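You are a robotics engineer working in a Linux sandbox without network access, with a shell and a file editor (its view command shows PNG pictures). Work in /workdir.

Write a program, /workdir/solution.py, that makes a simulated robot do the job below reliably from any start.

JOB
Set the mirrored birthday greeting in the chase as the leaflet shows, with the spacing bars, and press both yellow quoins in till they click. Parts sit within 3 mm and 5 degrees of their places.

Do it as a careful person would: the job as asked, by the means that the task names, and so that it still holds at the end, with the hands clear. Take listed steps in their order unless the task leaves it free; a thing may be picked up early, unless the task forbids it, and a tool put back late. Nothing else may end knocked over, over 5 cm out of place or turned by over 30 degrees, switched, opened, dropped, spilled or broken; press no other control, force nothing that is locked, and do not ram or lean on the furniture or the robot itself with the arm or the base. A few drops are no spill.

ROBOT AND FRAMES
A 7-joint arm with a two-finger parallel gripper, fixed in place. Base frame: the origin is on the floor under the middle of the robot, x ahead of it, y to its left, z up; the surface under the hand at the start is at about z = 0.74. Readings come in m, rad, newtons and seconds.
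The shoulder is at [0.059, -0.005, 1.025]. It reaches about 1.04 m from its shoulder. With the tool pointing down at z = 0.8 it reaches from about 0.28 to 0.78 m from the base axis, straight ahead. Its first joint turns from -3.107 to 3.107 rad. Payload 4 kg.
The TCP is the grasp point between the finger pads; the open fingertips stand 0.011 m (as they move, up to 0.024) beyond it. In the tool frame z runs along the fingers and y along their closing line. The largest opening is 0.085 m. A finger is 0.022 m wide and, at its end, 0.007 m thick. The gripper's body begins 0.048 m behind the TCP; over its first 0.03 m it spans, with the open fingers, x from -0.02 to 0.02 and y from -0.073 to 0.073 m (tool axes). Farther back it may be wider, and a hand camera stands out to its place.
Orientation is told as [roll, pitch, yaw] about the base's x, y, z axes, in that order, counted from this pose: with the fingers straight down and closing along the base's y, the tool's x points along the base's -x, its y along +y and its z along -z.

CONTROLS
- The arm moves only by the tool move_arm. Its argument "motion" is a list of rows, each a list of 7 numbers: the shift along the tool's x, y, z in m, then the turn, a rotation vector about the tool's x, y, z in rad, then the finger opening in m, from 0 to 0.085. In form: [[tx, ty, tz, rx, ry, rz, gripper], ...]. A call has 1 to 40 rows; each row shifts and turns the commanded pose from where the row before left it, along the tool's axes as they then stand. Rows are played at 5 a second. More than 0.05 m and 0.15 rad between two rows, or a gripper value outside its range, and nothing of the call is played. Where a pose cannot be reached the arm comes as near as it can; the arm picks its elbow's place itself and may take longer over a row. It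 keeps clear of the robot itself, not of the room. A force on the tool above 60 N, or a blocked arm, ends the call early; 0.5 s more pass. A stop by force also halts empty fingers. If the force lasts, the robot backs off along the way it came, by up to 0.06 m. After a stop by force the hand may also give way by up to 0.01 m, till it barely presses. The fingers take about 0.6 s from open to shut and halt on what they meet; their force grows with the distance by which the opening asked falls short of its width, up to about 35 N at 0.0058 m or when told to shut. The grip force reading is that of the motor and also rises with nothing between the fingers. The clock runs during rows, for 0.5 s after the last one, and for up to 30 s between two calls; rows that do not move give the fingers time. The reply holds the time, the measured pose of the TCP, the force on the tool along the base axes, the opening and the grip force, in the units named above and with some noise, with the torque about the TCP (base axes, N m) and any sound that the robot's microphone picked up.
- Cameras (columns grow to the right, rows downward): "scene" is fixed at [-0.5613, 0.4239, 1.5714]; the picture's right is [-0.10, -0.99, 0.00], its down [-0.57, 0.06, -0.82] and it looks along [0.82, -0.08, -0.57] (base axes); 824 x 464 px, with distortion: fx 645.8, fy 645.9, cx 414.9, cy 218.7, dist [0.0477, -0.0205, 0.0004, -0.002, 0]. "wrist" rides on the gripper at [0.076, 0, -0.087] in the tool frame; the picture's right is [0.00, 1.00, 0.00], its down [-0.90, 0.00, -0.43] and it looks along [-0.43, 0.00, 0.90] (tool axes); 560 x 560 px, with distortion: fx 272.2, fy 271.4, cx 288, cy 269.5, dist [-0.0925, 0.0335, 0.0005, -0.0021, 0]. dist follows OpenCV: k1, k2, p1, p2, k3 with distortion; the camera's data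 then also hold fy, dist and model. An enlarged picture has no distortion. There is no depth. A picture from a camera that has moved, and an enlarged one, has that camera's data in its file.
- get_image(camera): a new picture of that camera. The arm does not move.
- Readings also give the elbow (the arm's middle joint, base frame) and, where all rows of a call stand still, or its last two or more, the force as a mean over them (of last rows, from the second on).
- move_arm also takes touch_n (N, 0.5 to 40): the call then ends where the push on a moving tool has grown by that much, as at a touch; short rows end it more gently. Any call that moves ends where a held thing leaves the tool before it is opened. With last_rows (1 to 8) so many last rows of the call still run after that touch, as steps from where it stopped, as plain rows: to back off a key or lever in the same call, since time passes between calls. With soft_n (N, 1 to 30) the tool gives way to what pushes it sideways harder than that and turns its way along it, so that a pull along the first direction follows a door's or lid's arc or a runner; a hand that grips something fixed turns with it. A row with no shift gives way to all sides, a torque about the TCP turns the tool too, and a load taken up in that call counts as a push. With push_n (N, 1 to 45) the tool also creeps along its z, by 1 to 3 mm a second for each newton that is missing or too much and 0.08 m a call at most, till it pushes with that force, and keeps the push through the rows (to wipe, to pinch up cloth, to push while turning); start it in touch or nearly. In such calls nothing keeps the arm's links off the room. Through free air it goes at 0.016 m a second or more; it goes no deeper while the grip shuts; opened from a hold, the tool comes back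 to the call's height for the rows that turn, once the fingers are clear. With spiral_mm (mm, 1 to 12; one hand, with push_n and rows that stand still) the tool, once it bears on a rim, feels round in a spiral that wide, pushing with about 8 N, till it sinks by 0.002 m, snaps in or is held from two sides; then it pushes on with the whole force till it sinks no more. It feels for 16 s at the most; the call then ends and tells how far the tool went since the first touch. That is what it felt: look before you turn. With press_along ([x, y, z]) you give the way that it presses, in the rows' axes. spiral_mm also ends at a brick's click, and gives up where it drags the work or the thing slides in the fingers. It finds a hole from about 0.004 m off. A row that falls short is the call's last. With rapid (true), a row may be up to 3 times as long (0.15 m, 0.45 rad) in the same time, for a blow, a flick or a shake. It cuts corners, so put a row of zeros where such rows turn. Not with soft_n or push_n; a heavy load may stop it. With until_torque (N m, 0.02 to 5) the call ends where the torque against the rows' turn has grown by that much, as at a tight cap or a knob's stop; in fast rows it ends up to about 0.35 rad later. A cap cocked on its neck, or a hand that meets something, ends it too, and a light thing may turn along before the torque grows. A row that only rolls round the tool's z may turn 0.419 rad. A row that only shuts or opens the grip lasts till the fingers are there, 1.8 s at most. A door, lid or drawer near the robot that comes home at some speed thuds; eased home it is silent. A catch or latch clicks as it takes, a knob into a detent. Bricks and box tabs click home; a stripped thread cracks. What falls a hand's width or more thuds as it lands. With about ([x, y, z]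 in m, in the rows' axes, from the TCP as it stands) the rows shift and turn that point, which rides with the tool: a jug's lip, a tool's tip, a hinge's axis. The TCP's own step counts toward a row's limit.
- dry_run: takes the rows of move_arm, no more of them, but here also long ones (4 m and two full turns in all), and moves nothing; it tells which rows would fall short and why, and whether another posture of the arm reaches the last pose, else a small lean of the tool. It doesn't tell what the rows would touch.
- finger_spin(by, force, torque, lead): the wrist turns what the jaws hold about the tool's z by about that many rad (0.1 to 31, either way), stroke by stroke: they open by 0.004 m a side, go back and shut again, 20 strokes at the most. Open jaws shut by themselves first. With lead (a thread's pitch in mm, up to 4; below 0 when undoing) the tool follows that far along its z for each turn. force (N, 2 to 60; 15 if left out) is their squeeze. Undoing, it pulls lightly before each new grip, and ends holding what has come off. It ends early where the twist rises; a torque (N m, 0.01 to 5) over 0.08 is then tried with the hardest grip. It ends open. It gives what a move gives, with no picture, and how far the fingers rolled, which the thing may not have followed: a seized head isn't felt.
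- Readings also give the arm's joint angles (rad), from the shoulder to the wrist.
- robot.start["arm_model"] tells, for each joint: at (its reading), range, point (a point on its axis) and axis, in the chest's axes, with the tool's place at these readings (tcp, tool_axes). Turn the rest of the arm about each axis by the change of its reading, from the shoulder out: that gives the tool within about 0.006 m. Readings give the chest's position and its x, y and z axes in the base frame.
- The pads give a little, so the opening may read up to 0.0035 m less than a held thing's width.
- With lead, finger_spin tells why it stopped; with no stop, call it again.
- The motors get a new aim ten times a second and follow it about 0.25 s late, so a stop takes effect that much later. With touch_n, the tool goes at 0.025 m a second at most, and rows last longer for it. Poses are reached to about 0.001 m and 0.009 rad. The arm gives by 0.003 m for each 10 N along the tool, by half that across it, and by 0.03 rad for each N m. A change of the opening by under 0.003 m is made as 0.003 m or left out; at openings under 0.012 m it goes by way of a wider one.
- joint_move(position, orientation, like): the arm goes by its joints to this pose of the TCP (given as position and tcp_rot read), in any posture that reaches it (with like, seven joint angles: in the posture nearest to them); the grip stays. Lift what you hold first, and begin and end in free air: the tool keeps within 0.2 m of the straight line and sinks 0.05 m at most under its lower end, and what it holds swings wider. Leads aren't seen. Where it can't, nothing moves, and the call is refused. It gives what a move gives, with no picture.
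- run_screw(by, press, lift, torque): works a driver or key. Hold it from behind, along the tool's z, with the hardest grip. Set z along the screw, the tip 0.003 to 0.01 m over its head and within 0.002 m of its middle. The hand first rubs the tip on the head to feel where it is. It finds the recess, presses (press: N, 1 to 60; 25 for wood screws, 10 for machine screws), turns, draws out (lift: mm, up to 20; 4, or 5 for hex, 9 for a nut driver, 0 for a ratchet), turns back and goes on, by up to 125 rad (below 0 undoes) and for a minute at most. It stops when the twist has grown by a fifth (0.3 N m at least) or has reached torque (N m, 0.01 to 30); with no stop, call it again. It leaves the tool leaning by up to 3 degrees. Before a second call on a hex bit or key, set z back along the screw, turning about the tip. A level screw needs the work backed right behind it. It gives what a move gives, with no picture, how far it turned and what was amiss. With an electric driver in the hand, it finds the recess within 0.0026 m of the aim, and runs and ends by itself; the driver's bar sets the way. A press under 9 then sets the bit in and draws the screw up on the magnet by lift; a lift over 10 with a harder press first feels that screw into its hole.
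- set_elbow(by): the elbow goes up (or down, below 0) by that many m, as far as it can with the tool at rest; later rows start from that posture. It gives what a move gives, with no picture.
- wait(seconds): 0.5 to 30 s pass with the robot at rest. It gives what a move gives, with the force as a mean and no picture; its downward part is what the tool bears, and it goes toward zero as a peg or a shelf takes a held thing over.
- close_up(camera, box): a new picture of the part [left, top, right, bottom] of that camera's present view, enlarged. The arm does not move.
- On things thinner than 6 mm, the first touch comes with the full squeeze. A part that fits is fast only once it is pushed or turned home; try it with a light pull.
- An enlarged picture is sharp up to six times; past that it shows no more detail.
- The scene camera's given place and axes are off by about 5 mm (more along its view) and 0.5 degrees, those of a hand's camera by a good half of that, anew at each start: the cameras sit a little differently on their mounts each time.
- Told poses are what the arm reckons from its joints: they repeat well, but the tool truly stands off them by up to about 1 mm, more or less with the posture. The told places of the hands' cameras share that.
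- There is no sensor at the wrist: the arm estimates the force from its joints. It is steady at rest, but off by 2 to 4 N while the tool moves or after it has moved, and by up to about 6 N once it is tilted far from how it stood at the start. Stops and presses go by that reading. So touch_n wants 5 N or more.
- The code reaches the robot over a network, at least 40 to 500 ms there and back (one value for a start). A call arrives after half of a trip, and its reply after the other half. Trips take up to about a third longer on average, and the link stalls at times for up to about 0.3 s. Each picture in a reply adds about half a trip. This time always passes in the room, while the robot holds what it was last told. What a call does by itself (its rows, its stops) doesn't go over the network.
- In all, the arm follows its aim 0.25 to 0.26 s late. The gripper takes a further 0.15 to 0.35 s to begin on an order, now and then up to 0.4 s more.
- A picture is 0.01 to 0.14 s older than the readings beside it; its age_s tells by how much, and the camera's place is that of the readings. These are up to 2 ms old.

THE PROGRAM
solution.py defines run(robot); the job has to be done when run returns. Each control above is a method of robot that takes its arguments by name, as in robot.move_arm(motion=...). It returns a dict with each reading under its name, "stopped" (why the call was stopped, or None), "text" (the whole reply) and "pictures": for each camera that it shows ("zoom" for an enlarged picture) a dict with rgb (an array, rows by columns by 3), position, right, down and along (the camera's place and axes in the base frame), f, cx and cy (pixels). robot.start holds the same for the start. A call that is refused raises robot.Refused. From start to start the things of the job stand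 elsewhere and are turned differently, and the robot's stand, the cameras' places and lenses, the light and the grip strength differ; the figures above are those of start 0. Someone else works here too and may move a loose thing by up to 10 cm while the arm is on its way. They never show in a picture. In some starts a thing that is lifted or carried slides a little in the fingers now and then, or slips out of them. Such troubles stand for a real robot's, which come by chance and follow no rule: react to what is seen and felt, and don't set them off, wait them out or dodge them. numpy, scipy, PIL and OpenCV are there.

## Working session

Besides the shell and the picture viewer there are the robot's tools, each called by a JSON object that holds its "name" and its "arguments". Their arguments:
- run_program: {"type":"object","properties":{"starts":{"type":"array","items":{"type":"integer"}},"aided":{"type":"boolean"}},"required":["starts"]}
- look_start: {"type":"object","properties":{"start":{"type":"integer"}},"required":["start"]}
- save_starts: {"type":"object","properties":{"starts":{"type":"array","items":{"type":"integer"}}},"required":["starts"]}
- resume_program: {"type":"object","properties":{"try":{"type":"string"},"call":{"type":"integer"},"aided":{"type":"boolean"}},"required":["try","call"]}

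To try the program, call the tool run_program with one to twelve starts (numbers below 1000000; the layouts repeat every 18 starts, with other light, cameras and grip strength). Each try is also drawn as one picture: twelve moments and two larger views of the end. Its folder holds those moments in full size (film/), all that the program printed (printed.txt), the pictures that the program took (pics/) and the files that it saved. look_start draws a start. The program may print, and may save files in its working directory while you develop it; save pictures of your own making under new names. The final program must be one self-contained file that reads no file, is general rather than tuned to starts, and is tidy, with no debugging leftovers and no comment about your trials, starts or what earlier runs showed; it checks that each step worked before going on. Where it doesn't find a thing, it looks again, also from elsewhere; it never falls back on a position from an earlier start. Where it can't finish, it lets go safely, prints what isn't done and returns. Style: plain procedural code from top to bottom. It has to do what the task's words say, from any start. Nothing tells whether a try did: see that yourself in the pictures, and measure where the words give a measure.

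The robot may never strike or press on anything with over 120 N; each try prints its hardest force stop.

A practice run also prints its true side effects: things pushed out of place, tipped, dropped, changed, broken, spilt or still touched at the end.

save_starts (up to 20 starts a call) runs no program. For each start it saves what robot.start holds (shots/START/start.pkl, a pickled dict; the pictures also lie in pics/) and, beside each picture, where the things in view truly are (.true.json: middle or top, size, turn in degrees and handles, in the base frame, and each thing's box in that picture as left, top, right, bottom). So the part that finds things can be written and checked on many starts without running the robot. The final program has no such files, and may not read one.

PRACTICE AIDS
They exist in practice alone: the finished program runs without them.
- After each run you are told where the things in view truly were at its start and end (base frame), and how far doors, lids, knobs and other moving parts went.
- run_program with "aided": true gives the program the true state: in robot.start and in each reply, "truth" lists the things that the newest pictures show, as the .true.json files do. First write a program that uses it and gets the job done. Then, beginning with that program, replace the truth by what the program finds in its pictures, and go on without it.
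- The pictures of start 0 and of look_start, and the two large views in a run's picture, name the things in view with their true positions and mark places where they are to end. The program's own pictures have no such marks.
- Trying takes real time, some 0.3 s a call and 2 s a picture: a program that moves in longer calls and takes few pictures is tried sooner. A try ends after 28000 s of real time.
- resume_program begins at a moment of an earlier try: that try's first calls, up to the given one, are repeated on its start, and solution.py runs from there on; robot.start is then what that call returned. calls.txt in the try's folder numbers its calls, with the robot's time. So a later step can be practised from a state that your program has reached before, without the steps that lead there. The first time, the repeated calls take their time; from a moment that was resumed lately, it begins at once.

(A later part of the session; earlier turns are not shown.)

```bash
cd /workdir/dev; cat p2_vision.py; cat dbg.py; cat j_drop.py; cat off.py ed.py tr.sh; ls j_*.py
```

```text
# ---------------------------------------------------------------- pictures

STEPS = np.linspace(-1, 1, 21)


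def view_of(picture, hand=()):
    """A picture with its camera, and a mask that leaves out the boxes of the fingers."""
    u, _, v = np.linalg.svd(np.array([picture[key] for key in ("right", "down", "along")]).T)
    told = u @ v, np.array(picture["position"], float)
    image = cv2.GaussianBlur(picture["rgb"].astype(np.float32), (0, 0), 0.7)
    view = {"image": image, "told": told, "pose": joined(told, S["mount"]),
            "f": picture["f"], "centre": np.array([picture["cx"], picture["cy"]])}
    view["mask"] = cv2.erode(uncovered(view, hand), np.ones((5, 5)), borderValue=0)
    return view


def uncovered(view, boxes):
    mask = np.ones(view["image"].shape[:2], np.uint8)
    for box in boxes:
        cv2.fillConvexPoly(mask, cv2.convexHull(np.int32(np.clip(project(view, corners_of(box)), -3000, 3000))), 0)
    return mask


def project(view, points):
    R, eye = view["pose"]
    q = (points - eye) @ R
    return q[..., :2] / np.maximum(q[..., 2:], 1e-3) * view["f"] + view["centre"]


def framed(view, pixels):
    return sample(view["mask"], pixels if pixels.ndim == 3 else pixels[None]).reshape(pixels.shape[:-1]) > 0


def sample(image, pixels):
    return cv2.remap(image, pixels.astype(np.float32), None, cv2.INTER_LINEAR, borderMode=cv2.BORDER_REPLICATE)


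def tint(rgb):
    logs = np.log(rgb + 4)
    return logs[..., :2] - logs[..., 1:]


def table_tint(view):
    """The colour cast of a picture: that of its bright, nearly grey surfaces."""
    light, tints = view["image"].mean(-1), tint(view["image"])
    return np.median(tints[(light > np.percentile(light, 55)) & (abs(tints).max(-1) < 0.2)], axis=0)


def likeness(rgb, colour):
    """How much pixels look like one of the colours of the kit, from 0 to 1, whatever their brightness."""
    tints = tint(rgb) - S["white"].astype(np.float32)
    red, yellow = tints[..., 0], tints[..., 1]
    redder_than_wood = red - 0.05 - 0.35 * yellow
    if colour == "wood":
        return ramp(yellow, 0.07, 0.2) * ramp(yellow, 0.65, 0.52) * ramp(abs(redder_than_wood), 0.16, 0.08)
    if colour == "yellow":
        return ramp(yellow, 0.3, 0.55) * ramp(redder_than_wood, 0.0, -0.06)
    if colour == "red":
        return ramp(red - yellow, 0.2, 0.42)
    if colour == "brown":
        return ramp(redder_than_wood, 0.04, 0.11) * ramp(yellow, 0.03, 0.11) * ramp(red - yellow, 0.35, 0.22)
    if colour == "green":
        return ramp(red, -0.07, -0.13) * ramp(yellow, -0.08, -0.02)
    return ramp(abs(red), 0.14, 0.07) * ramp(abs(yellow + 0.03), 0.18, 0.1)


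def outline(shape, pose, view, boxes):
    """The edge points that a view shows, the way across each edge away from the shape's colour, and their sorts."""
    R, centre = pose
    eye = view["pose"][1]
    rays = unit((eye - centre) @ R - shape["points"])
    widths = dot(shape["faces"], rays[:, None])
    across = unit(np.cross(shape["along"], rays))
    across *= np.sign(dot(across, shape["away"]))[:, None]
    on_box = shape["sort"] == RIM
    crease = on_box & (widths.min(-1) > max(MM, 3 * norm(eye - centre) / view["f"]))
    shown = np.where(on_box, crease | (widths[:, 0] * widths[:, 1] < 0), widths[:, 0] > 0.3)
    raised = (shape["sort"] == MARK) & (dot(rays, shape["away"]) > 0)
    points = (shape["points"] + shape["relief"] * raised[:, None] * UP) @ R.T + centre
    shown &= framed(view, project(view, points))
    if boxes and shown.any():
        shown[shown] = ~hidden(points[shown], eye, boxes)
    return points[shown], across[shown] @ R.T, np.where(crease, CREASE, shape["sort"])[shown]


def find_edges(shape, pose, view, radius, boxes):
    """Searches across the expected edges.  Gives for each point the offset of the best edge and how well it suits."""
    points, across, sort = outline(shape, pose, view, boxes)
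    if len(points) < 4:
        return None
    pixel = norm(view["pose"][1] - pose[1]) / view["f"]
    step = max(radius / 7, 0.5 * pixel)
    middle = project(view, points)
    ends = project(view, points + 10 * step * across) - middle
    rgb = sample(view["image"], middle[:, None] + STEPS[:, None] * ends[:, None])
    slope = norm(rgb[:, 3:-1] - rgb[:, 1:-3]) / (rgb.mean((1, 2))[:, None] + 20)
    own = likeness(rgb, shape["colour"])
    own = np.pad(own, ((0, 0), (2, 2)), mode="edge")
    inside, outside = own[:, :-8], own[:, 8:]
    sort_ = sort[:, None]
    suits = inside * np.where(sort_ == MARK, 1 - outside, np.where(sort_ == CREASE, 0.5 * outside, 1 - 0.6 * outside))
    offsets = np.arange(-8, 9) * step
    best = np.argmax((slope * (0.1 + suits) * np.exp(-0.5 * (offsets / radius) ** 2))[:, 1:-1], axis=1) + 1
    rows = np.arange(len(best))
    for _ in range(2):
        best = np.clip(best + np.argmax(slope[rows[:, None], best[:, None] + [-1, 0, 1]], axis=1) - 1, 1, 15)
    a, b, c = (slope[rows, best + k] for k in (-1, 0, 1))
    offset = offsets[best] + step * np.clip(0.5 * (a - c) / np.minimum(a - 2 * b + c, -1e-6), -1, 1)
    colour = np.where(sort == MARK, suits[rows, best], inside[rows, best])
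    return points, across, offset, ramp(b, 0.02, 0.12) * (0.1 + 0.9 * colour), sort


def edge_equations(shape, pose, view, radius, boxes):
    """Weighted equations for a shift and turn of the shape that would bring its edges onto those seen."""
    found = find_edges(shape, pose, view, radius, boxes)
    if found is None:
        return np.zeros((0, 6)), np.zeros(0)
    points, across, offset, merit, sort = found
    weight = np.sqrt(merit * np.where(sort == CREASE, 0.4, 1) / (1 + (3 * offset / radius) ** 2)) / radius
    return np.c_[across, np.cross(points - pose[1], across)] * weight[:, None], offset * weight


def stiffness(spread, axes=LEVEL):
    return np.kron(np.eye(2), axes.T) / np.array(spread)[:, None]


FREE = stiffness([0.02, 0.02, 0.02, 1, 1, 1])
UPRIGHT = stiffness([0.02, 0.02, 0.02, 1e-4, 1e-4, 1])
LYING = stiffness([0.02, 0.02, 1e-5, 1e-4, 1e-4, 1])
# How far a fit searches for edges in each of its rounds, in mm.
ROUGH, WIDE, NEAR = (10, 8, 6, 5, 4, 3, 2, 1.4, 1, 1), (4, 4, 3, 3, 2, 2, 1.4, 1, 1), (2.5, 2, 1.4, 1, 0.7, 0.7)


def fit(kind, pose, views, radii, held_by=FREE, boxes=()):
    """Moves a pose until the edges of the shape lie on those in the views; held_by ties it to where it began."""
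    (R, centre), boxes = pose, list(boxes)
    for radius in radii:
        rows = [edge_equations(SHAPES[kind], (R, centre), view, radius * MM, boxes) for view in views]
        back = np.r_[pose[1] - centre, turn_vector(pose[0] @ R.T)]
        A = np.vstack([row[0] for row in rows] + [held_by, 2 * FREE])
        b = np.concatenate([row[1] for row in rows] + [held_by @ back, np.zeros(6)])
        change = np.linalg.solve(A.T @ A, A.T @ b)
        R, centre = turn(change[3:]) @ R, centre + change[:3]
    return R, centre


def remount(mount, views):
    S["mount"] = mount
    for view in views:
        view["pose"] = joined(view["told"], mount)


def calibrate(pose, mount, views, radii, held_by):
    """Fits the chase and the mounting of the hand's camera together.  Gives the chase, and keeps the mounting."""
    R, centre = pose
    remount(mount, views)
    for radius in radii:
        A = [np.c_[held_by, np.zeros((6, 6))], np.c_[np.zeros((6, 6)), stiffness([0.004] * 3 + [0.01] * 3)]]
        b = [held_by @ np.r_[pose[1] - centre, turn_vector(pose[0] @ R.T)],
             -A[1][:, 6:] @ np.r_[mount[1], turn_vector(mount[0])]]
        for view in views:
            rows, wanted = edge_equations(SHAPES["chase"], (R, centre), view, radius * MM, [])
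            axes, eye = view["pose"]
            about_eye = rows[:, 3:] + np.cross(centre - eye, rows[:, :3])
            A.append(np.c_[rows, -rows[:, :3] @ axes, -about_eye @ axes])
            b.append(wanted)
        change = np.linalg.lstsq(np.vstack(A), np.concatenate(b), rcond=None)[0]
        R, centre = turn(change[3:6]) @ R, centre + change[:3]
        mount = joined(mount, (turn(change[9:]), change[6:9]))
        remount(mount, views)
    return R, centre


def match(kind, pose, views, boxes=()):
    """The share of the outline and of the markings that the views bear out; the ends of long things count most."""
    shape, borne, total = SHAPES[kind], 0.0, 2.0
    lengthwise, ends = pose[0][:, np.argmax(shape["half"])], 2 if kind == "chase" else "bar" in kind
    for view in views:
        play = 0.3 * MM + 0.001 * norm(view["pose"][1] - pose[1])
        found = find_edges(shape, pose, view, 1.5 * play, list(boxes))
        if found:
            _, across, offset, merit, sort = found
            weight = np.where(sort == CREASE, 0.3, 1) * (1 + ends * abs(across @ lengthwise))
            borne += weight @ (merit * np.exp(-0.5 * (offset / play) ** 2))
            total += weight.sum()
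    return borne / total


def misfit(kind, pose, views, boxes=()):
    """The share of the faces in view that lack the shape's colour, or that have it where the marking should be."""
    shape, (R, centre), wrong, total = SHAPES[kind], pose, 0.0, 1e-9
    for view in views:
        rays = unit((view["pose"][1] - centre) @ R - shape["spots"])
        facing = dot(rays, shape["normals"])
        points = shape["spots"] @ R.T + centre
        pixels = project(view, points)
        shown = (facing > 0.2) & framed(view, pixels)
        if shown.any() and boxes:
            shown[shown] = ~hidden(points[shown], view["pose"][1], boxes)
        if shown.any():
            up_to_relief = shape["relief"] * rays[shown] / np.maximum(rays[shown, 2:], 0.2)
            passed = np.array([shape["spots"][shown] + share * up_to_relief for share in (0, 0.5, 1)])
            marked = sample(shape["stamp"], on_stamp(passed)).max(0) * (shape["normals"][shown, 2] > 0)
            own = ramp(likeness(sample(view["image"], pixels[None, shown]), shape["colour"])[0], 0.1, 0.5)
            weight = facing[shown] * (2 * marked - 1) ** 2
            wrong += weight @ abs(own + marked - 1)
            total += weight.sum()
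    return wrong / total


def roughness(kind, pose, views, boxes):
    """The sharpest step in brightness on the top of a long bar near its ends, where it should be smooth."""
    half, steps = SHAPES[kind]["half"], [0.0]
    for view, end in product(views, (-1, 1)) if half[0] > 0.05 else ():
        points = pose[1] + (half * [end, 0, 1] - end * np.arange(2.5, 22, 0.5)[:, None] * MM * X) @ pose[0].T
        pixels = project(view, points)
        shown = framed(view, pixels) & ~(hidden(points, view["pose"][1], boxes) if boxes else np.False_)
        light = np.log(sample(view["image"], pixels[None])[0].mean(-1) + 10)
        steps.append(np.max(abs(light[4:] - light[:-4]) * shown[4:] * shown[:-4]))
    return max(steps)


import pickle, time, copy, traceback, base64
np.set_printoptions(suppress=True, precision=2, linewidth=200)
_G = dict(globals())
LOGF, TRACE = open('log.pkl', 'wb'), open('trace.txt', 'w')
N = dict(call=0, view=0, step=0)
def state():
    return {k: v for k, v in S.items() if k not in ('robot', 'lens', 'reply')}
def log(what, **k):
    pickle.dump(dict(k, what=what, call=N['call']), LOGF); LOGF.flush()
def trace(*a):
    _print(*a, file=TRACE, flush=True)
_print = print
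def print(*a):
    _print(*a); trace('PRINT', *a); N['prints'] = N.get('prints', 0) + 1
def told(t):
    if not t: return str(t)
    R, c = t['pose']
    if S.get('chase') and is_over_chase(c):
        R, c = in_chase(t['pose']); w = 'in'
    else: c = c - S['table'] * UP; w = 'at'
    return f"{t['kind'][:3]}:{t.get('merit', 0):.2f} {w}({c[0]*1e3:.1f},{c[1]*1e3:.1f},{c[2]*1e3:.1f}) y{np.degrees(np.arctan2(R[1,0],R[0,0])):.1f} t{np.degrees(np.arccos(np.clip(R[2,2],-1,1))):.0f}"
class Counting:
    def __init__(self, robot): self.robot, self.start, self.Refused = robot, robot.start, robot.Refused
    def __getattr__(self, name):
        def f(**k):
            r = getattr(self.robot, name)(**k); N['call'] += 1; return r
        return f
def view_of(picture, hand=()):
    view = _G['view_of'](picture, hand)
    view['id'] = N['view']; N['view'] += 1
    log('view', id=view['id'], picture=dict(picture, rgb=cv2.imencode('.png', picture['rgb'])[1]), hand=list(hand), tool=S['tool'], mount=S['mount'])
    return view
def call(control, **arguments):
    ok = _G['call'](control, **arguments); r = S['reply']
    p = in_chase(S['tool'])[1] if S.get('chase') and is_over_chase(S['tool'][1]) else S['tool'][1]
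    trace('      ', N['call'], control[:4], len(arguments.get('motion', [])), *[f'{k}={v}' for k, v in arguments.items() if k in ('touch_n', 'push_n')], 't', r['time_s'], 'p', np.round(p * 1e3, 1), 'F', r['ft_force'], 'w', r['width'], 'j', np.round(np.array(r['joint angles'])[[2, 6]], 2), (r['stopped'] or '')[:70], r.get('heard') or '')
    return ok
def revise(views, middle, span):
    log('revise', S=state(), ids=[v['id'] for v in views], middle=middle, span=span)
    old = list(S['things']); t0 = time.process_time()
    _G['revise'](views, middle, span)
    new = [t for t in S['things'] if not any(t is o for o in old)]
    trace('    revise', [v['id'] for v in views], f'{span:.2f} {time.process_time()-t0:.1f}s', len(old), '>', len(S['things']), ' | '.join(map(told, new)))
def check_load(view):
    log('load', S=state(), id=view['id']); before = S['held']['pose']
    v = _G['check_load'](view)
    a = S['held']['pose']
    trace('    load', N['view'] - 1, bool(v), 'shift', (a[1] - before[1]) * 1e3, 'turn', np.degrees(turn_vector(a[0] @ before[0].T)))
    return v
def follow_chase(pose):
    d = in_chase(pose); trace('    chase', d[1][:2] * 1e3, f'{np.degrees(turn_vector(d[0])[2]):.2f}')
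    _G['follow_chase'](pose)
def pick(thing, pose, opening, held):
    g = inverse(held['pose'])
    trace('  pick', told(thing), f"lean {np.degrees(norm(lean_of(pose[0]))):.0f} w {held['width']*1e3:.0f} open {opening*1e3:.0f} askew {held['askew']} tip", (g[1] + g[0][:, 2] * fingertip(held['width'])) * 1e3)
    r = _G['pick'](thing, pose, opening, held); trace('  picked', r); return r
def traced(name, show=lambda r: r):
    def f(*a, **k):
        r = _G[name](*a, **k); trace('  ' + name, show(r)); return r
    globals()[name] = f
traced('examine', told); traced('find', told); traced('enter'); traced('lay_aside'); traced('inspect_chase'); traced('gauge', lambda r: (r, S['table'], S['mount'][1] * 1e3, S['chase'][1], [(b[1], b[0][:, 2], b[2][0]) for b in S['tall']]))
traced('nudge'); traced('drag_for', lambda r: r and r[3]); traced('take'); traced('draw_chase')
traced('push_for', lambda r: r and (r[0], in_chase(r[1])[1] * 1e3 - (fingertip(r[0]) * 1e3 - 4) * UP, r[2] @ S['chase'][0] * 1e3, round(np.degrees(heading_of(in_chase(r[1])[0])))))
def next_step():
    log('step', S=state(), step=N['step'])
    left = unfinished()
    if left: trace('STEP', N['step'], 'call', N['call'], 'slot', [k is left[0][0] for k in S['slots']].index(True), left[0][0]['kind'], told(left[0][1]), left[0][1] and offsets(left[0][1], left[0][0]).min(0) * 1e3, f'cpu {time.process_time():.0f}')
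    N['step'] += 1
    if left and STOP(left[0][0], left[0][1]) or N.get('prints', 0) > 40 or N['step'] > 130: return False
    return _G['next_step']()
STOP = lambda slot, thing: False
def events(name):
    f = open(name, 'rb')
    while True:
        try: yield pickle.load(f)
        except Exception: return
def resume(robot):
    import glob
    name, hit = glob.glob(f'/workdir/runs/{RES[0]}*/log.pkl')[0], RES[1]
    E = [e for e in events(name) if e['what'] == 'lens' or e['what'] == 'step' and e['step'] == hit]
    lens, e = E[0]['lens'], E[1]; log('lens', lens=lens); trace('RESUME', name, hit)
    S.update(draws=0, locked=0, filled=0, floor=np.zeros((0, 3))); S.update(e['S']); [k.setdefault('presses', 0) for k in S['slots']]; N.update(call=e['call'], step=hit)
    S.update(robot=robot, lens=lens, reply=robot.start); aim = S['aim']
    call('wait', seconds=0.5); S['aim'] = aim
def BODY(robot):
    while next_step():
        pass
    rise(); print('left:', [slot['kind'] for slot, _ in unfinished()])
def run(robot):
    robot = Counting(robot)
    try:
        if robot.start['time_s'] > 5: resume(robot); BODY(robot)
        else:
            log('lens', lens=robot.start['pictures']['wrist']); _G['run'](robot)
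    except Exception:
        print(traceback.format_exc())
    log('end', S=state())
    print('steps', N['step'], 'calls', N['call'], 'views', N['view'], f'cpu {time.process_time():.0f}')
DICE = np.random.default_rng(time.time_ns() % 2**31)
P_BLOCK, P_OTHER = 0.25, 0.6
_travel, _call = travel, call
def travel(goal, rest=0):
    h = S['held']
    if h and not h.get('judged'):
        h['judged'] = True
        n = N.setdefault('dropped', []).count(h['kind'])
        N['drop'] = DICE.random() < (P_BLOCK if h['kind'] in TYPE else P_OTHER) and n < 2 + (h['kind'] == 'quoin')
    return _travel(goal, rest)
def call(control, **a):
    if control == 'move_arm' and N.pop('drop', None) and S['held'] and len(a['motion']) < 34:
        rows = a['motion']; k = max(int(len(rows) * DICE.random() ** 0.6) - 1, 0)
        N['dropped'].append(S['held']['kind']); trace('  DROP', S['held']['kind'], k, len(rows))
        rows += [[0.0] * 7 for _ in range(max(0, k + 7 - len(rows)))]
        for row in rows[k:k + 3]: row[6] = float(S['held']['width'] + 0.008)
    return _call(control, **a)
import sys,time,json,glob,pickle,os
sys.path.insert(0,'/workdir/dev')
from data import load
for f in sorted(glob.glob('/workdir/dev/p[0-9]_*.py')): exec(compile(open(f).read(),f,'exec'))
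np.set_printoptions(suppress=True,precision=2,linewidth=170)
def views_of(st):
    L=load(st); S['mount']=(LEVEL,np.zeros(3)); V={}
    for t,p,r,_ in L[1:]:
        pose=(Rotation.from_euler('xyz',r['tcp_rot']).as_matrix()@DOWN,np.array(r['position']))
        V.setdefault(t,[]).append(view_of(p,finger_boxes(pose,r['width'])))
    S['white']=table_tint(V['A'][0]); S['table']=0.74
    return V,L[0][3]
def open_run(name):
    global RUN
    RUN=pickle.load(open(glob.glob(f'/workdir/runs/{name}*/log.pkl')[0],'rb')); S.update(RUN['S']); return RUN
def V_(i):
    p=RUN['views'][i]; v=view_of(dict(p,rgb=cv2.imdecode(p['rgb'],1)),p['hand']); v['tool']=p['tool']; return v
def tagged(*tags): return [V_(i) for i,p in enumerate(RUN['views']) if p['tag'] in tags]
def draw(view,things,scale=1.0,text=True,boxes=()):
    im=cv2.resize(np.uint8(view['image'][...,::-1]),None,fx=scale,fy=scale,interpolation=cv2.INTER_CUBIC if scale>=1 else cv2.INTER_AREA)
    for t in things:
        kind,pose,*q=(t['kind'],t['pose'],t.get('merit',0)) if isinstance(t,dict) else t
        P,_,s=outline(SHAPES[kind],pose,view,list(boxes))
        for u,k in zip((project(view,P)+.5)*scale-.5,s): cv2.circle(im,(int(u[0]*16),int(u[1]*16)),11,[(255,0,255),(255,255,0),(0,255,0),(0,128,255)][k],-1,cv2.LINE_AA,4)
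        u=project(view,pose[1])*scale
        if text and len(P): cv2.putText(im,kind[:3]+(' %.2f'%q[0] if q else ''),(int(u[0])-20,int(u[1])-22),0,.45,(0,0,255),1,cv2.LINE_AA)
    return im
def sheet(ims,cols,name='/workdir/v/a.png'):
    ims=list(ims)
    while len(ims)%cols: ims.append(ims[0]*0)
    cv2.imwrite(name,np.vstack([np.hstack(ims[i:i+cols]) for i in range(0,len(ims),cols)]))
def truth_kind(t):
    n=t['name'].split()
    return '*' if n[0]=='star' else n[1].upper() if n[0]=='letter' else 'chase' if n[1]=='chase' else 'quoin' if n[1]=='quoin' else n[0]+' bar'
def open_log(name):
    global EV,VIEWS
    f=open(glob.glob(f'/workdir/runs/{name}*/log.pkl')[0],'rb'); EV=[]
    while True:
        try: EV.append(pickle.load(f))
        except Exception: break
    VIEWS={e['id']:e for e in EV if e['what']=='view'}; S.update([e for e in EV if 'S' in e][-1]['S']); return EV
def W_(i):
    e=VIEWS[i]; p=e['picture']; v=view_of(dict(p,rgb=cv2.imdecode(p['rgb'],1)),e['hand']); v['tool']=e['tool']; v['id']=i; return v
def at(e):
    import copy; S.update(copy.deepcopy(e['S']))
def sub(f, a, b, n=1):
    f = '/workdir/dev/' + f
    s = open(f).read(); assert s.count(a) >= 1, (f, a); assert n != 1 or s.count(a) == 1, (f, a, s.count(a)); open(f, 'w').write(s.replace(a, b))
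def between(f, a, b, new):
    f = '/workdir/dev/' + f
    s = open(f).read(); i = s.index(a); j = s.index(b, i) if b else len(s); open(f, 'w').write(s[:i] + new + s[j:])
#!/bin/bash
# short digest of a run's trace
f=$(ls -d /workdir/runs/$1*/trace.txt | head -1)
grep -v "^       " $f | grep -vE "revise|inspect_chase True|lay_aside None|  find |picked True|enter True|take True" | awk '/^    chase/{gsub(/[\[\]]/," "); if ($2*$2+$3*$3>0.6) print; next} {print}' | cut -c1-${2:-170}
j_bars.py
j_collect.py
j_drag.py
j_drop.py
j_probe.py
j_stop.py
```

```bash
cd /workdir/dev; ls /workdir/runs | tail -30; ./tr.sh 038_start30009 170 | tail -70
```

```text
035_start20001
035_start20002
035_start20003
035_start20004
035_start20005
035_start20006
035_start20007
035_start20008
035_start20009
035_start20010
035_start20011
036_start20003
036_start20007
036_start20009
037_start30000
037_start30001
037_start30002
037_start30003
037_start30004
037_start30005
037_start30006
037_start30007
038_start30008
038_start30009
038_start30010
038_start30011
038_start30012
038_start30013
038_start30014
038_start30015
  pick sil:0.91 at(204.0,529.2,16.2) y60.0 t0 lean 0 w 14 open 32 askew 0 tip [ 0.  0. -1.]
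    load 418 True shift [0.99 0.17 0.39] turn [ 0.   -0.08  0.17]
    load 419 True shift [0.3  0.05 0.09] turn [-0.    3.52 -0.17]
PRINT The silver bar caught on its way in.
    load 420 True shift [-0.18  0.1  -0.67] turn [0.   0.13 0.17]
    load 421 True shift [ 0.28 -0.15 -0.07] turn [-0.    3.08 -0.12]
PRINT The silver bar caught on its way in.
  enter False
    load 422 True shift [0.3  0.06 0.33] turn [ 0.   -0.34  0.06]
STEP 60 call 1352 slot 17 silver bar None None cpu 305
  examine sil:0.93 at(202.0,529.6,16.1) y60.3 t0
  pick sil:0.93 at(202.0,529.6,16.1) y60.3 t0 lean 0 w 14 open 32 askew 0 tip [ 0.  0. -1.]
    load 429 True shift [ 1.85  0.18 -0.26] turn [ 0.   -0.43  0.17]
    load 430 True shift [-0.37 -0.   -0.38] turn [ 0.    3.12 -0.05]
PRINT The silver bar caught on its way in.
  enter False
    load 431 True shift [0.14 0.18 0.24] turn [ 0.   -0.12 -0.06]
STEP 61 call 1381 slot 17 silver bar None None cpu 311
  examine sil:0.92 at(203.1,530.1,16.0) y60.0 t0
  pick sil:0.92 at(203.1,530.1,16.0) y60.0 t0 lean 0 w 14 open 32 askew 0 tip [ 0.  0. -1.]
    load 438 True shift [ 1.15 -0.07 -0.83] turn [-0.   -0.74  0.15]
  enter False
    load 439 True shift [-0.08  0.07 -0.13] turn [ 0.    0.13 -0.  ]
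STEP 62 call 1405 slot 17 silver bar None None cpu 317
  examine sil:0.94 at(596.8,152.1,15.8) y30.4 t0
  pick sil:0.94 at(596.8,152.1,15.8) y30.4 t0 lean 0 w 14 open 32 askew 0 tip [ 0.  0. -1.]
    load 446 True shift [ 0.13  0.59 -0.47] turn [0.01 0.26 0.1 ]
    load 447 True shift [ 0.33 -0.43 -0.05] turn [-0.01  3.72  0.05]
PRINT The silver bar caught on its way in.
  enter False
    load 448 True shift [-0.19  0.03  1.05] turn [-0.    0.03 -0.09]
STEP 63 call 1434 slot 17 silver bar None None cpu 323
  examine sil:0.92 at(202.8,529.9,16.0) y60.2 t0
  pick sil:0.92 at(202.8,529.9,16.0) y60.2 t0 lean 0 w 14 open 32 askew 0 tip [ 0.  0. -1.]
    load 455 True shift [ 0.84  0.32 -0.02] turn [ 0.   -0.23  0.18]
    load 456 True shift [0.15 0.11 0.13] turn [ 0.    3.43 -0.09]
PRINT The silver bar caught on its way in.
    load 457 True shift [ 0.24 -0.13 -0.64] turn [-0.    0.03 -0.03]
  enter False
    load 458 True shift [-0.05 -0.06 -0.39] turn [-0.    0.23  0.03]
STEP 64 call 1464 slot 17 silver bar None None cpu 328
  examine sil:0.91 at(203.4,529.9,16.2) y60.0 t0
  pick sil:0.91 at(203.4,529.9,16.2) y60.0 t0 lean 0 w 14 open 32 askew 0 tip [ 0.  0. -1.]
    load 465 True shift [ 0.59  0.33 -0.2 ] turn [ 0.   -0.52  0.08]
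    load 466 True shift [ 0.15 -0.22 -0.19] turn [-0.    3.15  0.05]
PRINT The silver bar caught on its way in.
    load 467 True shift [ 0.02  0.02 -0.23] turn [-0.    0.25 -0.01]
  enter False
    load 468 True shift [-0.   -0.11 -0.23] turn [-0.    0.03  0.03]
STEP 65 call 1494 slot 17 silver bar None None cpu 335
  examine sil:0.90 at(202.4,528.9,16.3) y60.1 t0
  pick sil:0.90 at(202.4,528.9,16.3) y60.1 t0 lean 0 w 14 open 32 askew 0 tip [ 0.  0. -1.]
    load 475 True shift [ 1.64  0.15 -0.69] turn [ 0.   -0.38  0.09]
    load 476 True shift [0.35 0.23 0.13] turn [-0.    3.3   0.06]
PRINT The silver bar caught on its way in.
  enter False
    load 477 True shift [ 0.   -0.36  0.05] turn [-0.   -0.22 -0.07]
STEP 66 call 1522 slot 17 silver bar None None cpu 341
  examine sil:0.92 at(202.8,529.3,15.9) y60.2 t0
  pick sil:0.92 at(202.8,529.3,15.9) y60.2 t0 lean 0 w 14 open 32 askew 0 tip [ 0.  0. -1.]
    load 484 True shift [ 1.48  0.26 -0.12] turn [ 0.   -0.29  0.12]
    load 485 True shift [-0.27  0.04 -0.26] turn [-0.    3.01  0.02]
PRINT The silver bar caught on its way in.
    load 486 True shift [ 0.25  0.07 -0.42] turn [ 0.    0.01 -0.04]
  enter False
    load 487 True shift [-0.08 -0.09 -0.24] turn [-0.    0.18 -0.01]
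    chase  -1.21 -0.42  0.04
STEP 67 call 1553 slot 17 silver bar None None cpu 348
PRINT Not done: silver bar, quoin, quoin.
PRINT steps 68 calls 1554 views 492 cpu 348
```

```bash
cd /workdir/dev; for r in 30009 30012 30013; do echo == $r; grep -n -E "DROP sil|slipped|sil:[0-9.]+ in" /workdir/runs/038_start$r/trace.txt | sed -E 's/^([0-9]+):.*(sil:[0-9.]+ in[^|]*).*/\1 \2/' | awk '{k=$2 $3; print}' | cut -c1-120 | head -40; done
```

```text
== 30009
239:PRINT The letter A slipped out of the fingers.
265:PRINT The letter A slipped out of the fingers.
337:PRINT The letter P slipped out of the fingers.
432:PRINT The letter Y slipped out of the fingers.
459:PRINT The letter Y slipped out of the fingers.
547:PRINT The brown bar slipped out of the fingers.
569:PRINT The brown bar slipped out of the fingers.
638:PRINT The letter B slipped out of the fingers.
805:PRINT The letter R slipped out of the fingers.
845:PRINT The letter T slipped out of the fingers.
1057:PRINT The letter D slipped out of the fingers.
1295:  DROP silver bar 7 14
1296:PRINT The silver bar slipped out of the fingers.
1303 sil:0.74 in(-1.4,-50.8,3.0) y-179.9 t0
1305 sil:0.74 in(-1.4,-50.8,3.0) y-179.9 t0 [ -1.42 -17.48  -0.04] cpu 230
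1321:PRINT The quoin slipped out of the fingers.
1328 sil:0.78 in(-1.6,-50.7,3.0) y-179.9 t0
1330 sil:0.78 in(-1.6,-50.7,3.0) y-179.9 t0 [ -1.56 -17.51  -0.04] cpu 233
1426:  DROP silver bar 8 12
1427:PRINT The silver bar slipped out of the fingers.
1434 sil:0.82 in(-7.3,-12.2,26.1) y4.8 t0
1438 sil:0.84 in(-7.4,-12.1,26.1) y4.8 t0
1443 sil:0.89 in(-7.6,-12.1,26.0) y4.8 t0 
1444 sil:0.89 in(-7.6,-12.1,26.0) y4.8 t0
1445 sil:0.89 in(-7.6,-12.1,26.0) y4.8 t0 lean 0 w 14 open 32 askew 0 tip [ 0.  0. -3.]
1518:PRINT The silver bar slipped out of the fingers.
== 30012
107:PRINT The letter H slipped out of the fingers.
172:PRINT The letter H slipped out of the fingers.
328:PRINT The letter P slipped out of the fingers.
365:PRINT The letter P slipped out of the fingers.
595:PRINT The brown bar slipped out of the fingers.
629:PRINT The brown bar slipped out of the fingers.
749:PRINT The letter I slipped out of the fingers.
956:PRINT The letter D slipped out of the fingers.
1023:PRINT The letter D slipped out of the fingers.
1251:  DROP silver bar 5 12
1252:PRINT The silver bar slipped out of the fingers.
1259 sil:0.72 in(-1.4,-50.7,3.0) y-179.9 t0
1261 sil:0.72 in(-1.4,-50.7,3.0) y-179.9 t0 [ -1.43 -17.42   0.  ] cpu 120
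1272 sil:0.51 in(-1.7,-37.3,8.9) y179.0 t4
1276 sil:0.44 in(0.9,-38.0,8.3) y179.6 t3
1311:  DROP silver bar 2 8
1312:PRINT The silver bar slipped out of the fingers.
1319 sil:0.72 in(-1.5,-50.7,3.0) y-180.0 t0
1321 sil:0.72 in(-1.5,-50.7,3.0) y-180.0 t0 [ -1.54 -17.34   0.  ] cpu 132
1332 sil:0.64 in(-2.2,-41.5,3.0) y-180.0 t0
1334 sil:0.64 in(-2.2,-41.5,3.0) y-180.0 t0 [-2.21 -8.17  0.  ] cpu 133
1343 sil:0.62 in(-2.5,-36.0,3.0) y179.8 t0
1345 sil:0.62 in(-2.5,-36.0,3.0) y179.8 t0 [-2.5  -3.04  0.  ] cpu 134
1354 sil:0.61 in(-2.4,-36.0,3.0) y179.8 t0
1356 sil:0.61 in(-2.4,-36.0,3.0) y179.8 t0 [-2.46 -2.94  0.  ] cpu 135
1365 sil:0.63 in(-2.4,-36.1,3.0) y179.7 t0
1367 sil:0.63 in(-2.4,-36.1,3.0) y179.7 t0 [-2.41 -3.18  0.  ] cpu 136
1376 sil:0.61 in(-2.4,-36.0,3.0) y179.8 t0
1378 sil:0.61 in(-2.4,-36.0,3.0) y179.8 t0 [-2.47 -2.93  0.  ] cpu 137
1387 sil:0.54 in(-2.0,-35.8,1.4) y179.8 t0
1389 sil:0.54 in(-2.0,-35.8,1.4) y179.8 t0 [-2.04 -2.65 -2.23] cpu 138
1398 sil:0.54 in(-2.0,-35.7,1.4) y179.8 t0
1400 sil:0.54 in(-2.0,-35.7,1.4) y179.8 t0 [-2.06 -2.71 -2.05] cpu 139
1409 sil:0.62 in(-2.4,-36.0,3.0) y179.8 t0
1411 sil:0.62 in(-2.4,-36.0,3.0) y179.8 t0 [-2.46 -2.99  0.  ] cpu 140
1472 sil:0.97 in(0.9,-48.7,3.0) y-179.8 t0 
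1474 sil:0.97 in(0.9,-48.7,3.0) y-179.8 t0 [  0.87 -15.67   0.  ] cpu 152
1485 sil:0.93 in(0.3,-40.6,3.0) y176.8 t0 
1487 sil:0.93 in(0.3,-40.6,3.0) y176.8 t0 [ -0.28 -12.62   0.  ] cpu 153
== 30013
62:PRINT The star block slipped out of the fingers.
486:PRINT The letter B slipped out of the fingers.
675:PRINT The letter R slipped out of the fingers.
1038:PRINT The red bar slipped out of the fingers.
1060:PRINT The red bar slipped out of the fingers.
1143:  DROP silver bar 4 14
1144:PRINT The silver bar slipped out of the fingers.
1171:  DROP silver bar 4 13
1172:PRINT The silver bar slipped out of the fingers.
1179 sil:0.62 in(-0.3,-52.3,6.8) y-179.5 t1
1190 sil:0.59 in(-0.2,-52.6,6.5) y-179.4 t1
1195 sil:0.45 in(-0.0,-54.0,7.0) y-179.7 t1 
1198 sil:0.40 in(1.0,-53.2,5.6) y179.7 t2
1202 sil:0.66 in(1.1,-51.2,3.0) y-180.0 t0
1203 sil:0.66 in(1.1,-51.2,3.0) y-180.0 t0
1208 sil:0.75 in(1.2,-51.2,3.0) y-180.0 t0 
1223 sil:0.59 in(-0.4,-36.8,6.9) y179.6 t1
1227 sil:0.48 in(0.2,-36.6,5.7) y179.8 t0
1232 sil:0.67 in(-1.7,-39.7,3.0) y179.8 t0 
1233 sil:0.67 in(-1.7,-39.7,3.0) y179.8 t0
1237 sil:0.51 in(-4.2,-36.5,5.4) y179.2 t3
1241 sil:0.48 in(-1.2,-36.7,6.0) y179.5 t2
1246 sil:0.68 in(-2.0,-40.4,3.0) y179.5 t0
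1247 sil:0.68 in(-2.0,-40.4,3.0) y179.5 t0
1251 sil:0.62 in(-2.6,-36.2,3.0) y179.7 t0
1253 sil:0.62 in(-2.6,-36.2,3.0) y179.7 t0 [-2.64 -3.3  -0.  ] cpu 152
1262 sil:0.41 in(-4.2,-36.7,5.6) y179.4 t2
1266 sil:0.48 in(-1.9,-36.6,5.6) y179.3 t2
1271 sil:0.63 in(-2.1,-40.0,3.0) y179.9 t0
1272 sil:0.63 in(-2.1,-40.0,3.0) y179.9 t0
1276 sil:0.61 in(-2.5,-36.2,3.0) y179.7 t0
1278 sil:0.61 in(-2.5,-36.2,3.0) y179.7 t0 [-2.55 -3.29 -0.  ] cpu 161
1287 sil:0.62 in(-2.6,-36.2,3.0) y179.7 t0
1298 sil:0.50 in(-4.4,-36.6,5.9) y179.4 t3
1302 sil:0.62 in(-1.6,-35.9,3.0) y180.0 t0
1316 sil:0.62 in(-2.7,-36.2,3.0) y-179.9 t0
1318 sil:0.62 in(-2.7,-36.2,3.0) y-179.9 t0 [-2.7  -2.88 -0.  ] cpu 170
1327 sil:0.62 in(-2.6,-36.0,3.0) y-180.0 t0
1329 sil:0.62 in(-2.6,-36.0,3.0) y-180.0 t0 [-2.64 -2.62 -0.  ] cpu 172
1338 sil:0.62 in(-2.6,-35.9,3.0) y-179.9 t0
```

```bash
cd /workdir/dev; cat t53.py; ./tr.sh 038_start30011 150 | sed -n '/STEP 19 /,/STEP 26 /p' | head -90
```

```text
exec(open('/workdir/dev/off.py').read())
from collections import Counter
open_log('038_start30011'); e=[e for e in EV if e['what']=='step' and e['step']==21][0]; at(e)
S['reply']={'joint angles':[0]*7}
thing=[t for t in S['things'] if t['kind']=='brown bar'][0]; print(thing['pose'],[ (m[1],m[2]) for m in S['mats']],S['topples'])
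print([(t['kind'],np.round(t['pose'][1][:2]*1e3)) for t in loose_things()])
spots=free_spots([]); C=Counter()
held=[h for c,p,h in grips('brown bar',thing['pose'])][0]
R=list(releases(held,0)); print(len(R),[f for _,f in R])
kind,grip=held['kind'],inverse(held['pose'])
for (lying,fall),(k,(cost,spot)) in product(R,enumerate(spots)):
    boxes=[box for box in obstacles(spot,0.25,thing) if box[1][2]+box[2][2]>spot[2]+MM]
    for step in range(12):
        part=joined((about_z(step*np.pi/6),spot),lying); pose=joined(part,grip)
        why='mat' if not is_on_mat(body(kind,part)) else 'reach' if awkwardness(pose) is None or wrist_turn(shifted(pose,0.05*UP),5*MM) is None else 'overlap' if overlaps(kind,part,boxes,-8*MM) else 'hand' if clearance(pose,held['width']+0.012,boxes)<=2*MM else 'ok'
        C[why,k<25]+=1
print(C)
STEP 19 call 414 slot 7 brown bar None None cpu 58
  examine bro:0.61 at(718.3,124.7,15.9) y142.2 t0
  pick bro:0.61 at(718.3,124.7,15.9) y142.2 t0 lean 0 w 12 open 30 askew 0 tip [ 0.  0. -3.]
  picked False
  pick bro:0.61 at(718.3,124.7,15.9) y142.2 t90 lean 0 w 14 open 32 askew 0 tip [0. 1. 0.]
  enter False
    load 120 True shift [0.79 0.06 0.84] turn [-0.   -0.2  -0.09]
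STEP 20 call 439 slot 7 brown bar None None cpu 73
  examine bro:0.55 at(697.5,113.1,15.2) y119.5 t92
  pick bro:0.55 at(697.5,113.1,15.2) y119.5 t92 lean 2 w 14 open 32 askew 0 tip [0. 1. 0.]
  enter False
    load 129 True shift [0.77 0.08 0.56] turn [-0.   -0.38  0.1 ]
STEP 21 call 467 slot 7 brown bar None None cpu 89
  examine bro:0.56 at(696.5,114.0,15.2) y119.9 t92
  pick bro:0.56 at(696.5,114.0,15.2) y119.9 t92 lean 2 w 14 open 32 askew 0 tip [0. 1. 0.]
  enter False
    load 138 True shift [ 0.29 -0.03  0.72] turn [-0.   -0.25 -0.05]
STEP 22 call 495 slot 7 brown bar None None cpu 106
  examine bro:0.57 at(697.3,113.4,15.2) y119.7 t92
  pick bro:0.57 at(697.3,113.4,15.2) y119.7 t92 lean 2 w 14 open 32 askew 0 tip [0. 1. 0.]
  enter False
    load 147 True shift [0.31 0.49 0.85] turn [ 0.   -1.31  0.04]
STEP 23 call 523 slot 7 brown bar None None cpu 121
  examine bro:0.56 at(696.3,114.6,15.1) y-60.2 t88
  pick bro:0.56 at(696.3,114.6,15.1) y-60.2 t88 lean 2 w 14 open 32 askew 0 tip [0. 1. 0.]
  enter False
    load 156 True shift [-0.58 -0.2   1.15] turn [ 0.   -0.77  0.11]
STEP 24 call 549 slot 7 brown bar None None cpu 135
  examine bro:0.55 at(696.6,115.4,15.2) y120.2 t92
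  pick bro:0.55 at(696.6,115.4,15.2) y120.2 t92 lean 2 w 14 open 32 askew 0 tip [0. 1. 0.]
  enter False
    load 165 True shift [0.87 0.13 0.56] turn [0.   0.13 0.07]
STEP 25 call 577 slot 7 brown bar None None cpu 152
  examine bro:0.55 at(697.2,113.9,15.3) y-60.4 t87
  pick bro:0.55 at(697.2,113.9,15.3) y-60.4 t87 lean 3 w 14 open 32 askew 0 tip [0. 1. 0.]
  enter False
    load 174 True shift [-0.22  0.06  1.11] turn [ 0.   -0.37  0.12]
STEP 26 call 603 slot 7 brown bar None None cpu 167
```

```bash
cd /workdir/dev; ./tr.sh 038_start30010 130 | grep -E "bro" | head -70; python3 t53.py
```

```text
STEP 16 call 355 slot 7 brown bar None None cpu 47
  examine bro:0.73 at(901.6,140.5,7.4) y126.2 t3
  pick bro:0.73 at(901.6,140.5,7.4) y126.2 t3 lean 25 w 12 open 24 askew 0.3 tip [-0.  0.  4.]
  DROP brown bar 17 26
PRINT The brown bar slipped out of the fingers.
STEP 17 call 371 slot 7 brown bar None None cpu 49
  examine bro:0.58 at(494.2,415.3,5.9) y42.6 t2
  pick bro:0.58 at(494.2,415.3,5.9) y42.6 t2 lean 2 w 12 open 30 askew 0 tip [ 0.  0. -1.]
  pick bro:0.58 at(494.2,415.3,5.9) y42.6 t92 lean 2 w 14 open 32 askew 0 tip [0. 1. 0.]
  DROP brown bar 7 29
PRINT The brown bar slipped out of the fingers.
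STEP 18 call 405 slot 7 brown bar None None cpu 58
  examine bro:0.56 at(471.4,369.7,6.3) y19.4 t179
  pick bro:0.56 at(471.4,369.7,6.3) y19.4 t179 lean 1 w 12 open 30 askew 0 tip [0. 0. 1.]
  pick bro:0.56 at(471.4,369.7,6.3) y19.4 t89 lean 1 w 14 open 32 askew 0 tip [ 0. -1.  0.]
STEP 19 call 440 slot 7 brown bar None None cpu 67
  examine bro:0.57 at(356.6,473.9,14.4) y60.4 t2
  pick bro:0.57 at(356.6,473.9,14.4) y60.4 t2 lean 2 w 12 open 30 askew 0 tip [0.  0.  0.5]
  pick bro:0.57 at(356.6,473.9,14.4) y60.4 t92 lean 2 w 14 open 32 askew 0 tip [0. 1. 0.]
PRINT The brown bar slipped out of the fingers.
STEP 20 call 465 slot 7 brown bar None None cpu 85
  examine bro:0.60 at(388.7,457.8,15.1) y57.8 t2
  pick bro:0.60 at(388.7,457.8,15.1) y57.8 t2 lean 2 w 12 open 30 askew 0 tip [ 0.  0. -1.]
  pick bro:0.60 at(388.7,457.8,15.1) y57.8 t92 lean 2 w 14 open 32 askew 0 tip [-4.  1.  0.]
STEP 21 call 488 slot 7 brown bar None None cpu 97
  examine bro:0.52 at(358.3,471.9,14.7) y58.0 t4
  pick bro:0.52 at(358.3,471.9,14.7) y58.0 t4 lean 4 w 12 open 30 askew 0 tip [0.  0.  0.5]
  pick bro:0.52 at(358.3,471.9,14.7) y58.0 t94 lean 4 w 14 open 32 askew 0 tip [0. 1. 0.]
STEP 22 call 521 slot 7 brown bar None None cpu 123
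  examine bro:0.52 at(365.4,511.8,15.1) y92.6 t3
  pick bro:0.52 at(365.4,511.8,15.1) y92.6 t3 lean 3 w 12 open 30 askew 0 tip [ 0.  0. -1.]
  pick bro:0.52 at(365.4,511.8,15.1) y92.6 t87 lean 3 w 14 open 32 askew 0 tip [0. 1. 0.]
STEP 23 call 554 slot 7 brown bar None None cpu 138
  examine bro:0.52 at(357.4,511.4,15.1) y88.5 t4
  pick bro:0.52 at(357.4,511.4,15.1) y88.5 t4 lean 4 w 12 open 30 askew 0 tip [ 0.  0. -1.]
  pick bro:0.52 at(357.4,511.4,15.1) y88.5 t94 lean 4 w 14 open 32 askew 0 tip [0. 1. 0.]
STEP 24 call 588 slot 7 brown bar None None cpu 153
  examine bro:0.52 at(349.2,510.8,15.9) y91.0 t2
  pick bro:0.52 at(349.2,510.8,15.9) y91.0 t2 lean 2 w 12 open 30 askew 0 tip [ 0.  0. -1.]
STEP 25 call 617 slot 7 brown bar bro:0.70 in(3.4,-1.4,3.0) y179.8 t0 [ -5.65 -17.25  -0.  ] cpu 162
(array([[ 0.5 , -0.  , -0.87],
       [-0.87, -0.  , -0.5 ],
       [-0.  ,  1.  , -0.  ]]), array([0.7 , 0.12, 0.75])) [(array([0.74, 0.16, 0.74]), array([0.12, 0.12, 0.  ])), (array([0.33, 0.55, 0.74]), array([0.12, 0.12, 0.  ]))] 0
[('T', array([260., 512.])), ('Y', array([409., 565.])), ('A', array([215., 464.])), ('H', array([292., 682.])), ('B', array([472., 565.])), ('I', array([303., 490.])), ('quoin', array([697., -52.])), ('quoin', array([771., -43.])), ('silver bar', array([773., 188.])), ('red bar', array([785., 119.])), ('R', array([835.,  42.])), ('D', array([604., 166.])), ('brown bar', array([695., 115.]))]
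2 [np.float64(0.005319598709463441), np.float64(0.005319598709463427)]
Counter({('mat', False): 1504, ('mat', True): 488, ('reach', False): 186, ('reach', True): 74, ('overlap', False): 58, ('overlap', True): 34, ('ok', True): 4, ('hand', False): 4})
```

```bash
cd /workdir/dev; cat j_bars.py j_drag.py; grep -n "STEP" /workdir/runs/038_start30011/trace.txt | sed -n 15,24p; ls /workdir/runs/038_start30011 /workdir/runs/038_start30011/film
```

```text
def next_step():
    log('step', S=state(), step=0)
    for kind in ('red bar', 'brown bar', 'silver bar', 'quoin'):
        t = find(kind); print(told(t))
    return False
def BODY(robot):
    while not holders()[17] and next_step(): pass
    def drag(dist, mode, side=0):
        thing = holders()[17]; ahead = S['chase'][0][:, 1]
        top = thing['pose'][1] + 0.007 * UP + side * ahead + fingertip(0) * UP
        R = tool_axes(work_heading())
        print('reach', reach_down((R, top + 0.002 * UP), 0))
        print('touch', move((R, top - 0.004 * UP), MM, touch_n=6), (S['tool'][1] - top)[2] * 1e3, S['reply']['ft_force'])
        if mode < 4:
            first = shifted(S['tool'], -mode * MM * UP)
            move(first); print(' pressed', (S['tool'][1] - top)[2] * 1e3, S['reply']['ft_force'])
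            play(line(first, shifted(first, dist * ahead), 1.5 * MM))
        else:
            move(shifted(S['tool'], dist * ahead), 1.5 * MM, push_n=mode)
        print(' dragged', (S['tool'][1] - top) @ S['chase'][0] * 1e3, np.array(S['reply']['ft_force']) @ S['chase'][0], S['reply']['stopped'])
        rise()
        thing['pose'] = shifted(thing['pose'], 0.7 * dist * ahead)
        old = S['chase']; inspect_chase(); print(mode, dist, told(holders()[17]), 'chase', (S['chase'][1] - old[1]) * 1e3)
    drag(0.007, 1.5)
    drag(-0.006, 1.0)
    drag(0.006, 8)
    drag(-0.006, 2.5)
    drag(0.008, 2)
    while next_step(): pass
RES = ('019', 37)
376:STEP 14 call 304 slot 6 * None None cpu 34
412:STEP 15 call 336 slot 6 * None None cpu 38
440:STEP 16 call 355 slot 6 * *:1.01 in(-72.7,27.3,6.5) y0.2 t0 [ -7.27 -12.39  -0.  ] cpu 39
456:STEP 17 call 367 slot 7 brown bar None None cpu 39
481:STEP 18 call 382 slot 7 brown bar None None cpu 41
522:STEP 19 call 414 slot 7 brown bar None None cpu 58
557:STEP 20 call 439 slot 7 brown bar None None cpu 73
591:STEP 21 call 467 slot 7 brown bar None None cpu 89
625:STEP 22 call 495 slot 7 brown bar None None cpu 106
659:STEP 23 call 523 slot 7 brown bar None None cpu 121
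/workdir/runs/038_start30011:
calls.txt
film
film.png
log.pkl
pics
printed.txt
solution.py
trace.txt

/workdir/runs/038_start30011/film:
00_0s.png
01_60s.png
02_118s.png
03_204s.png
04_331s.png
05_462s.png
06_714s.png
07_934s.png
08_1158s.png
09_1437s.png
10_1687s.png
11_2034s.png
```

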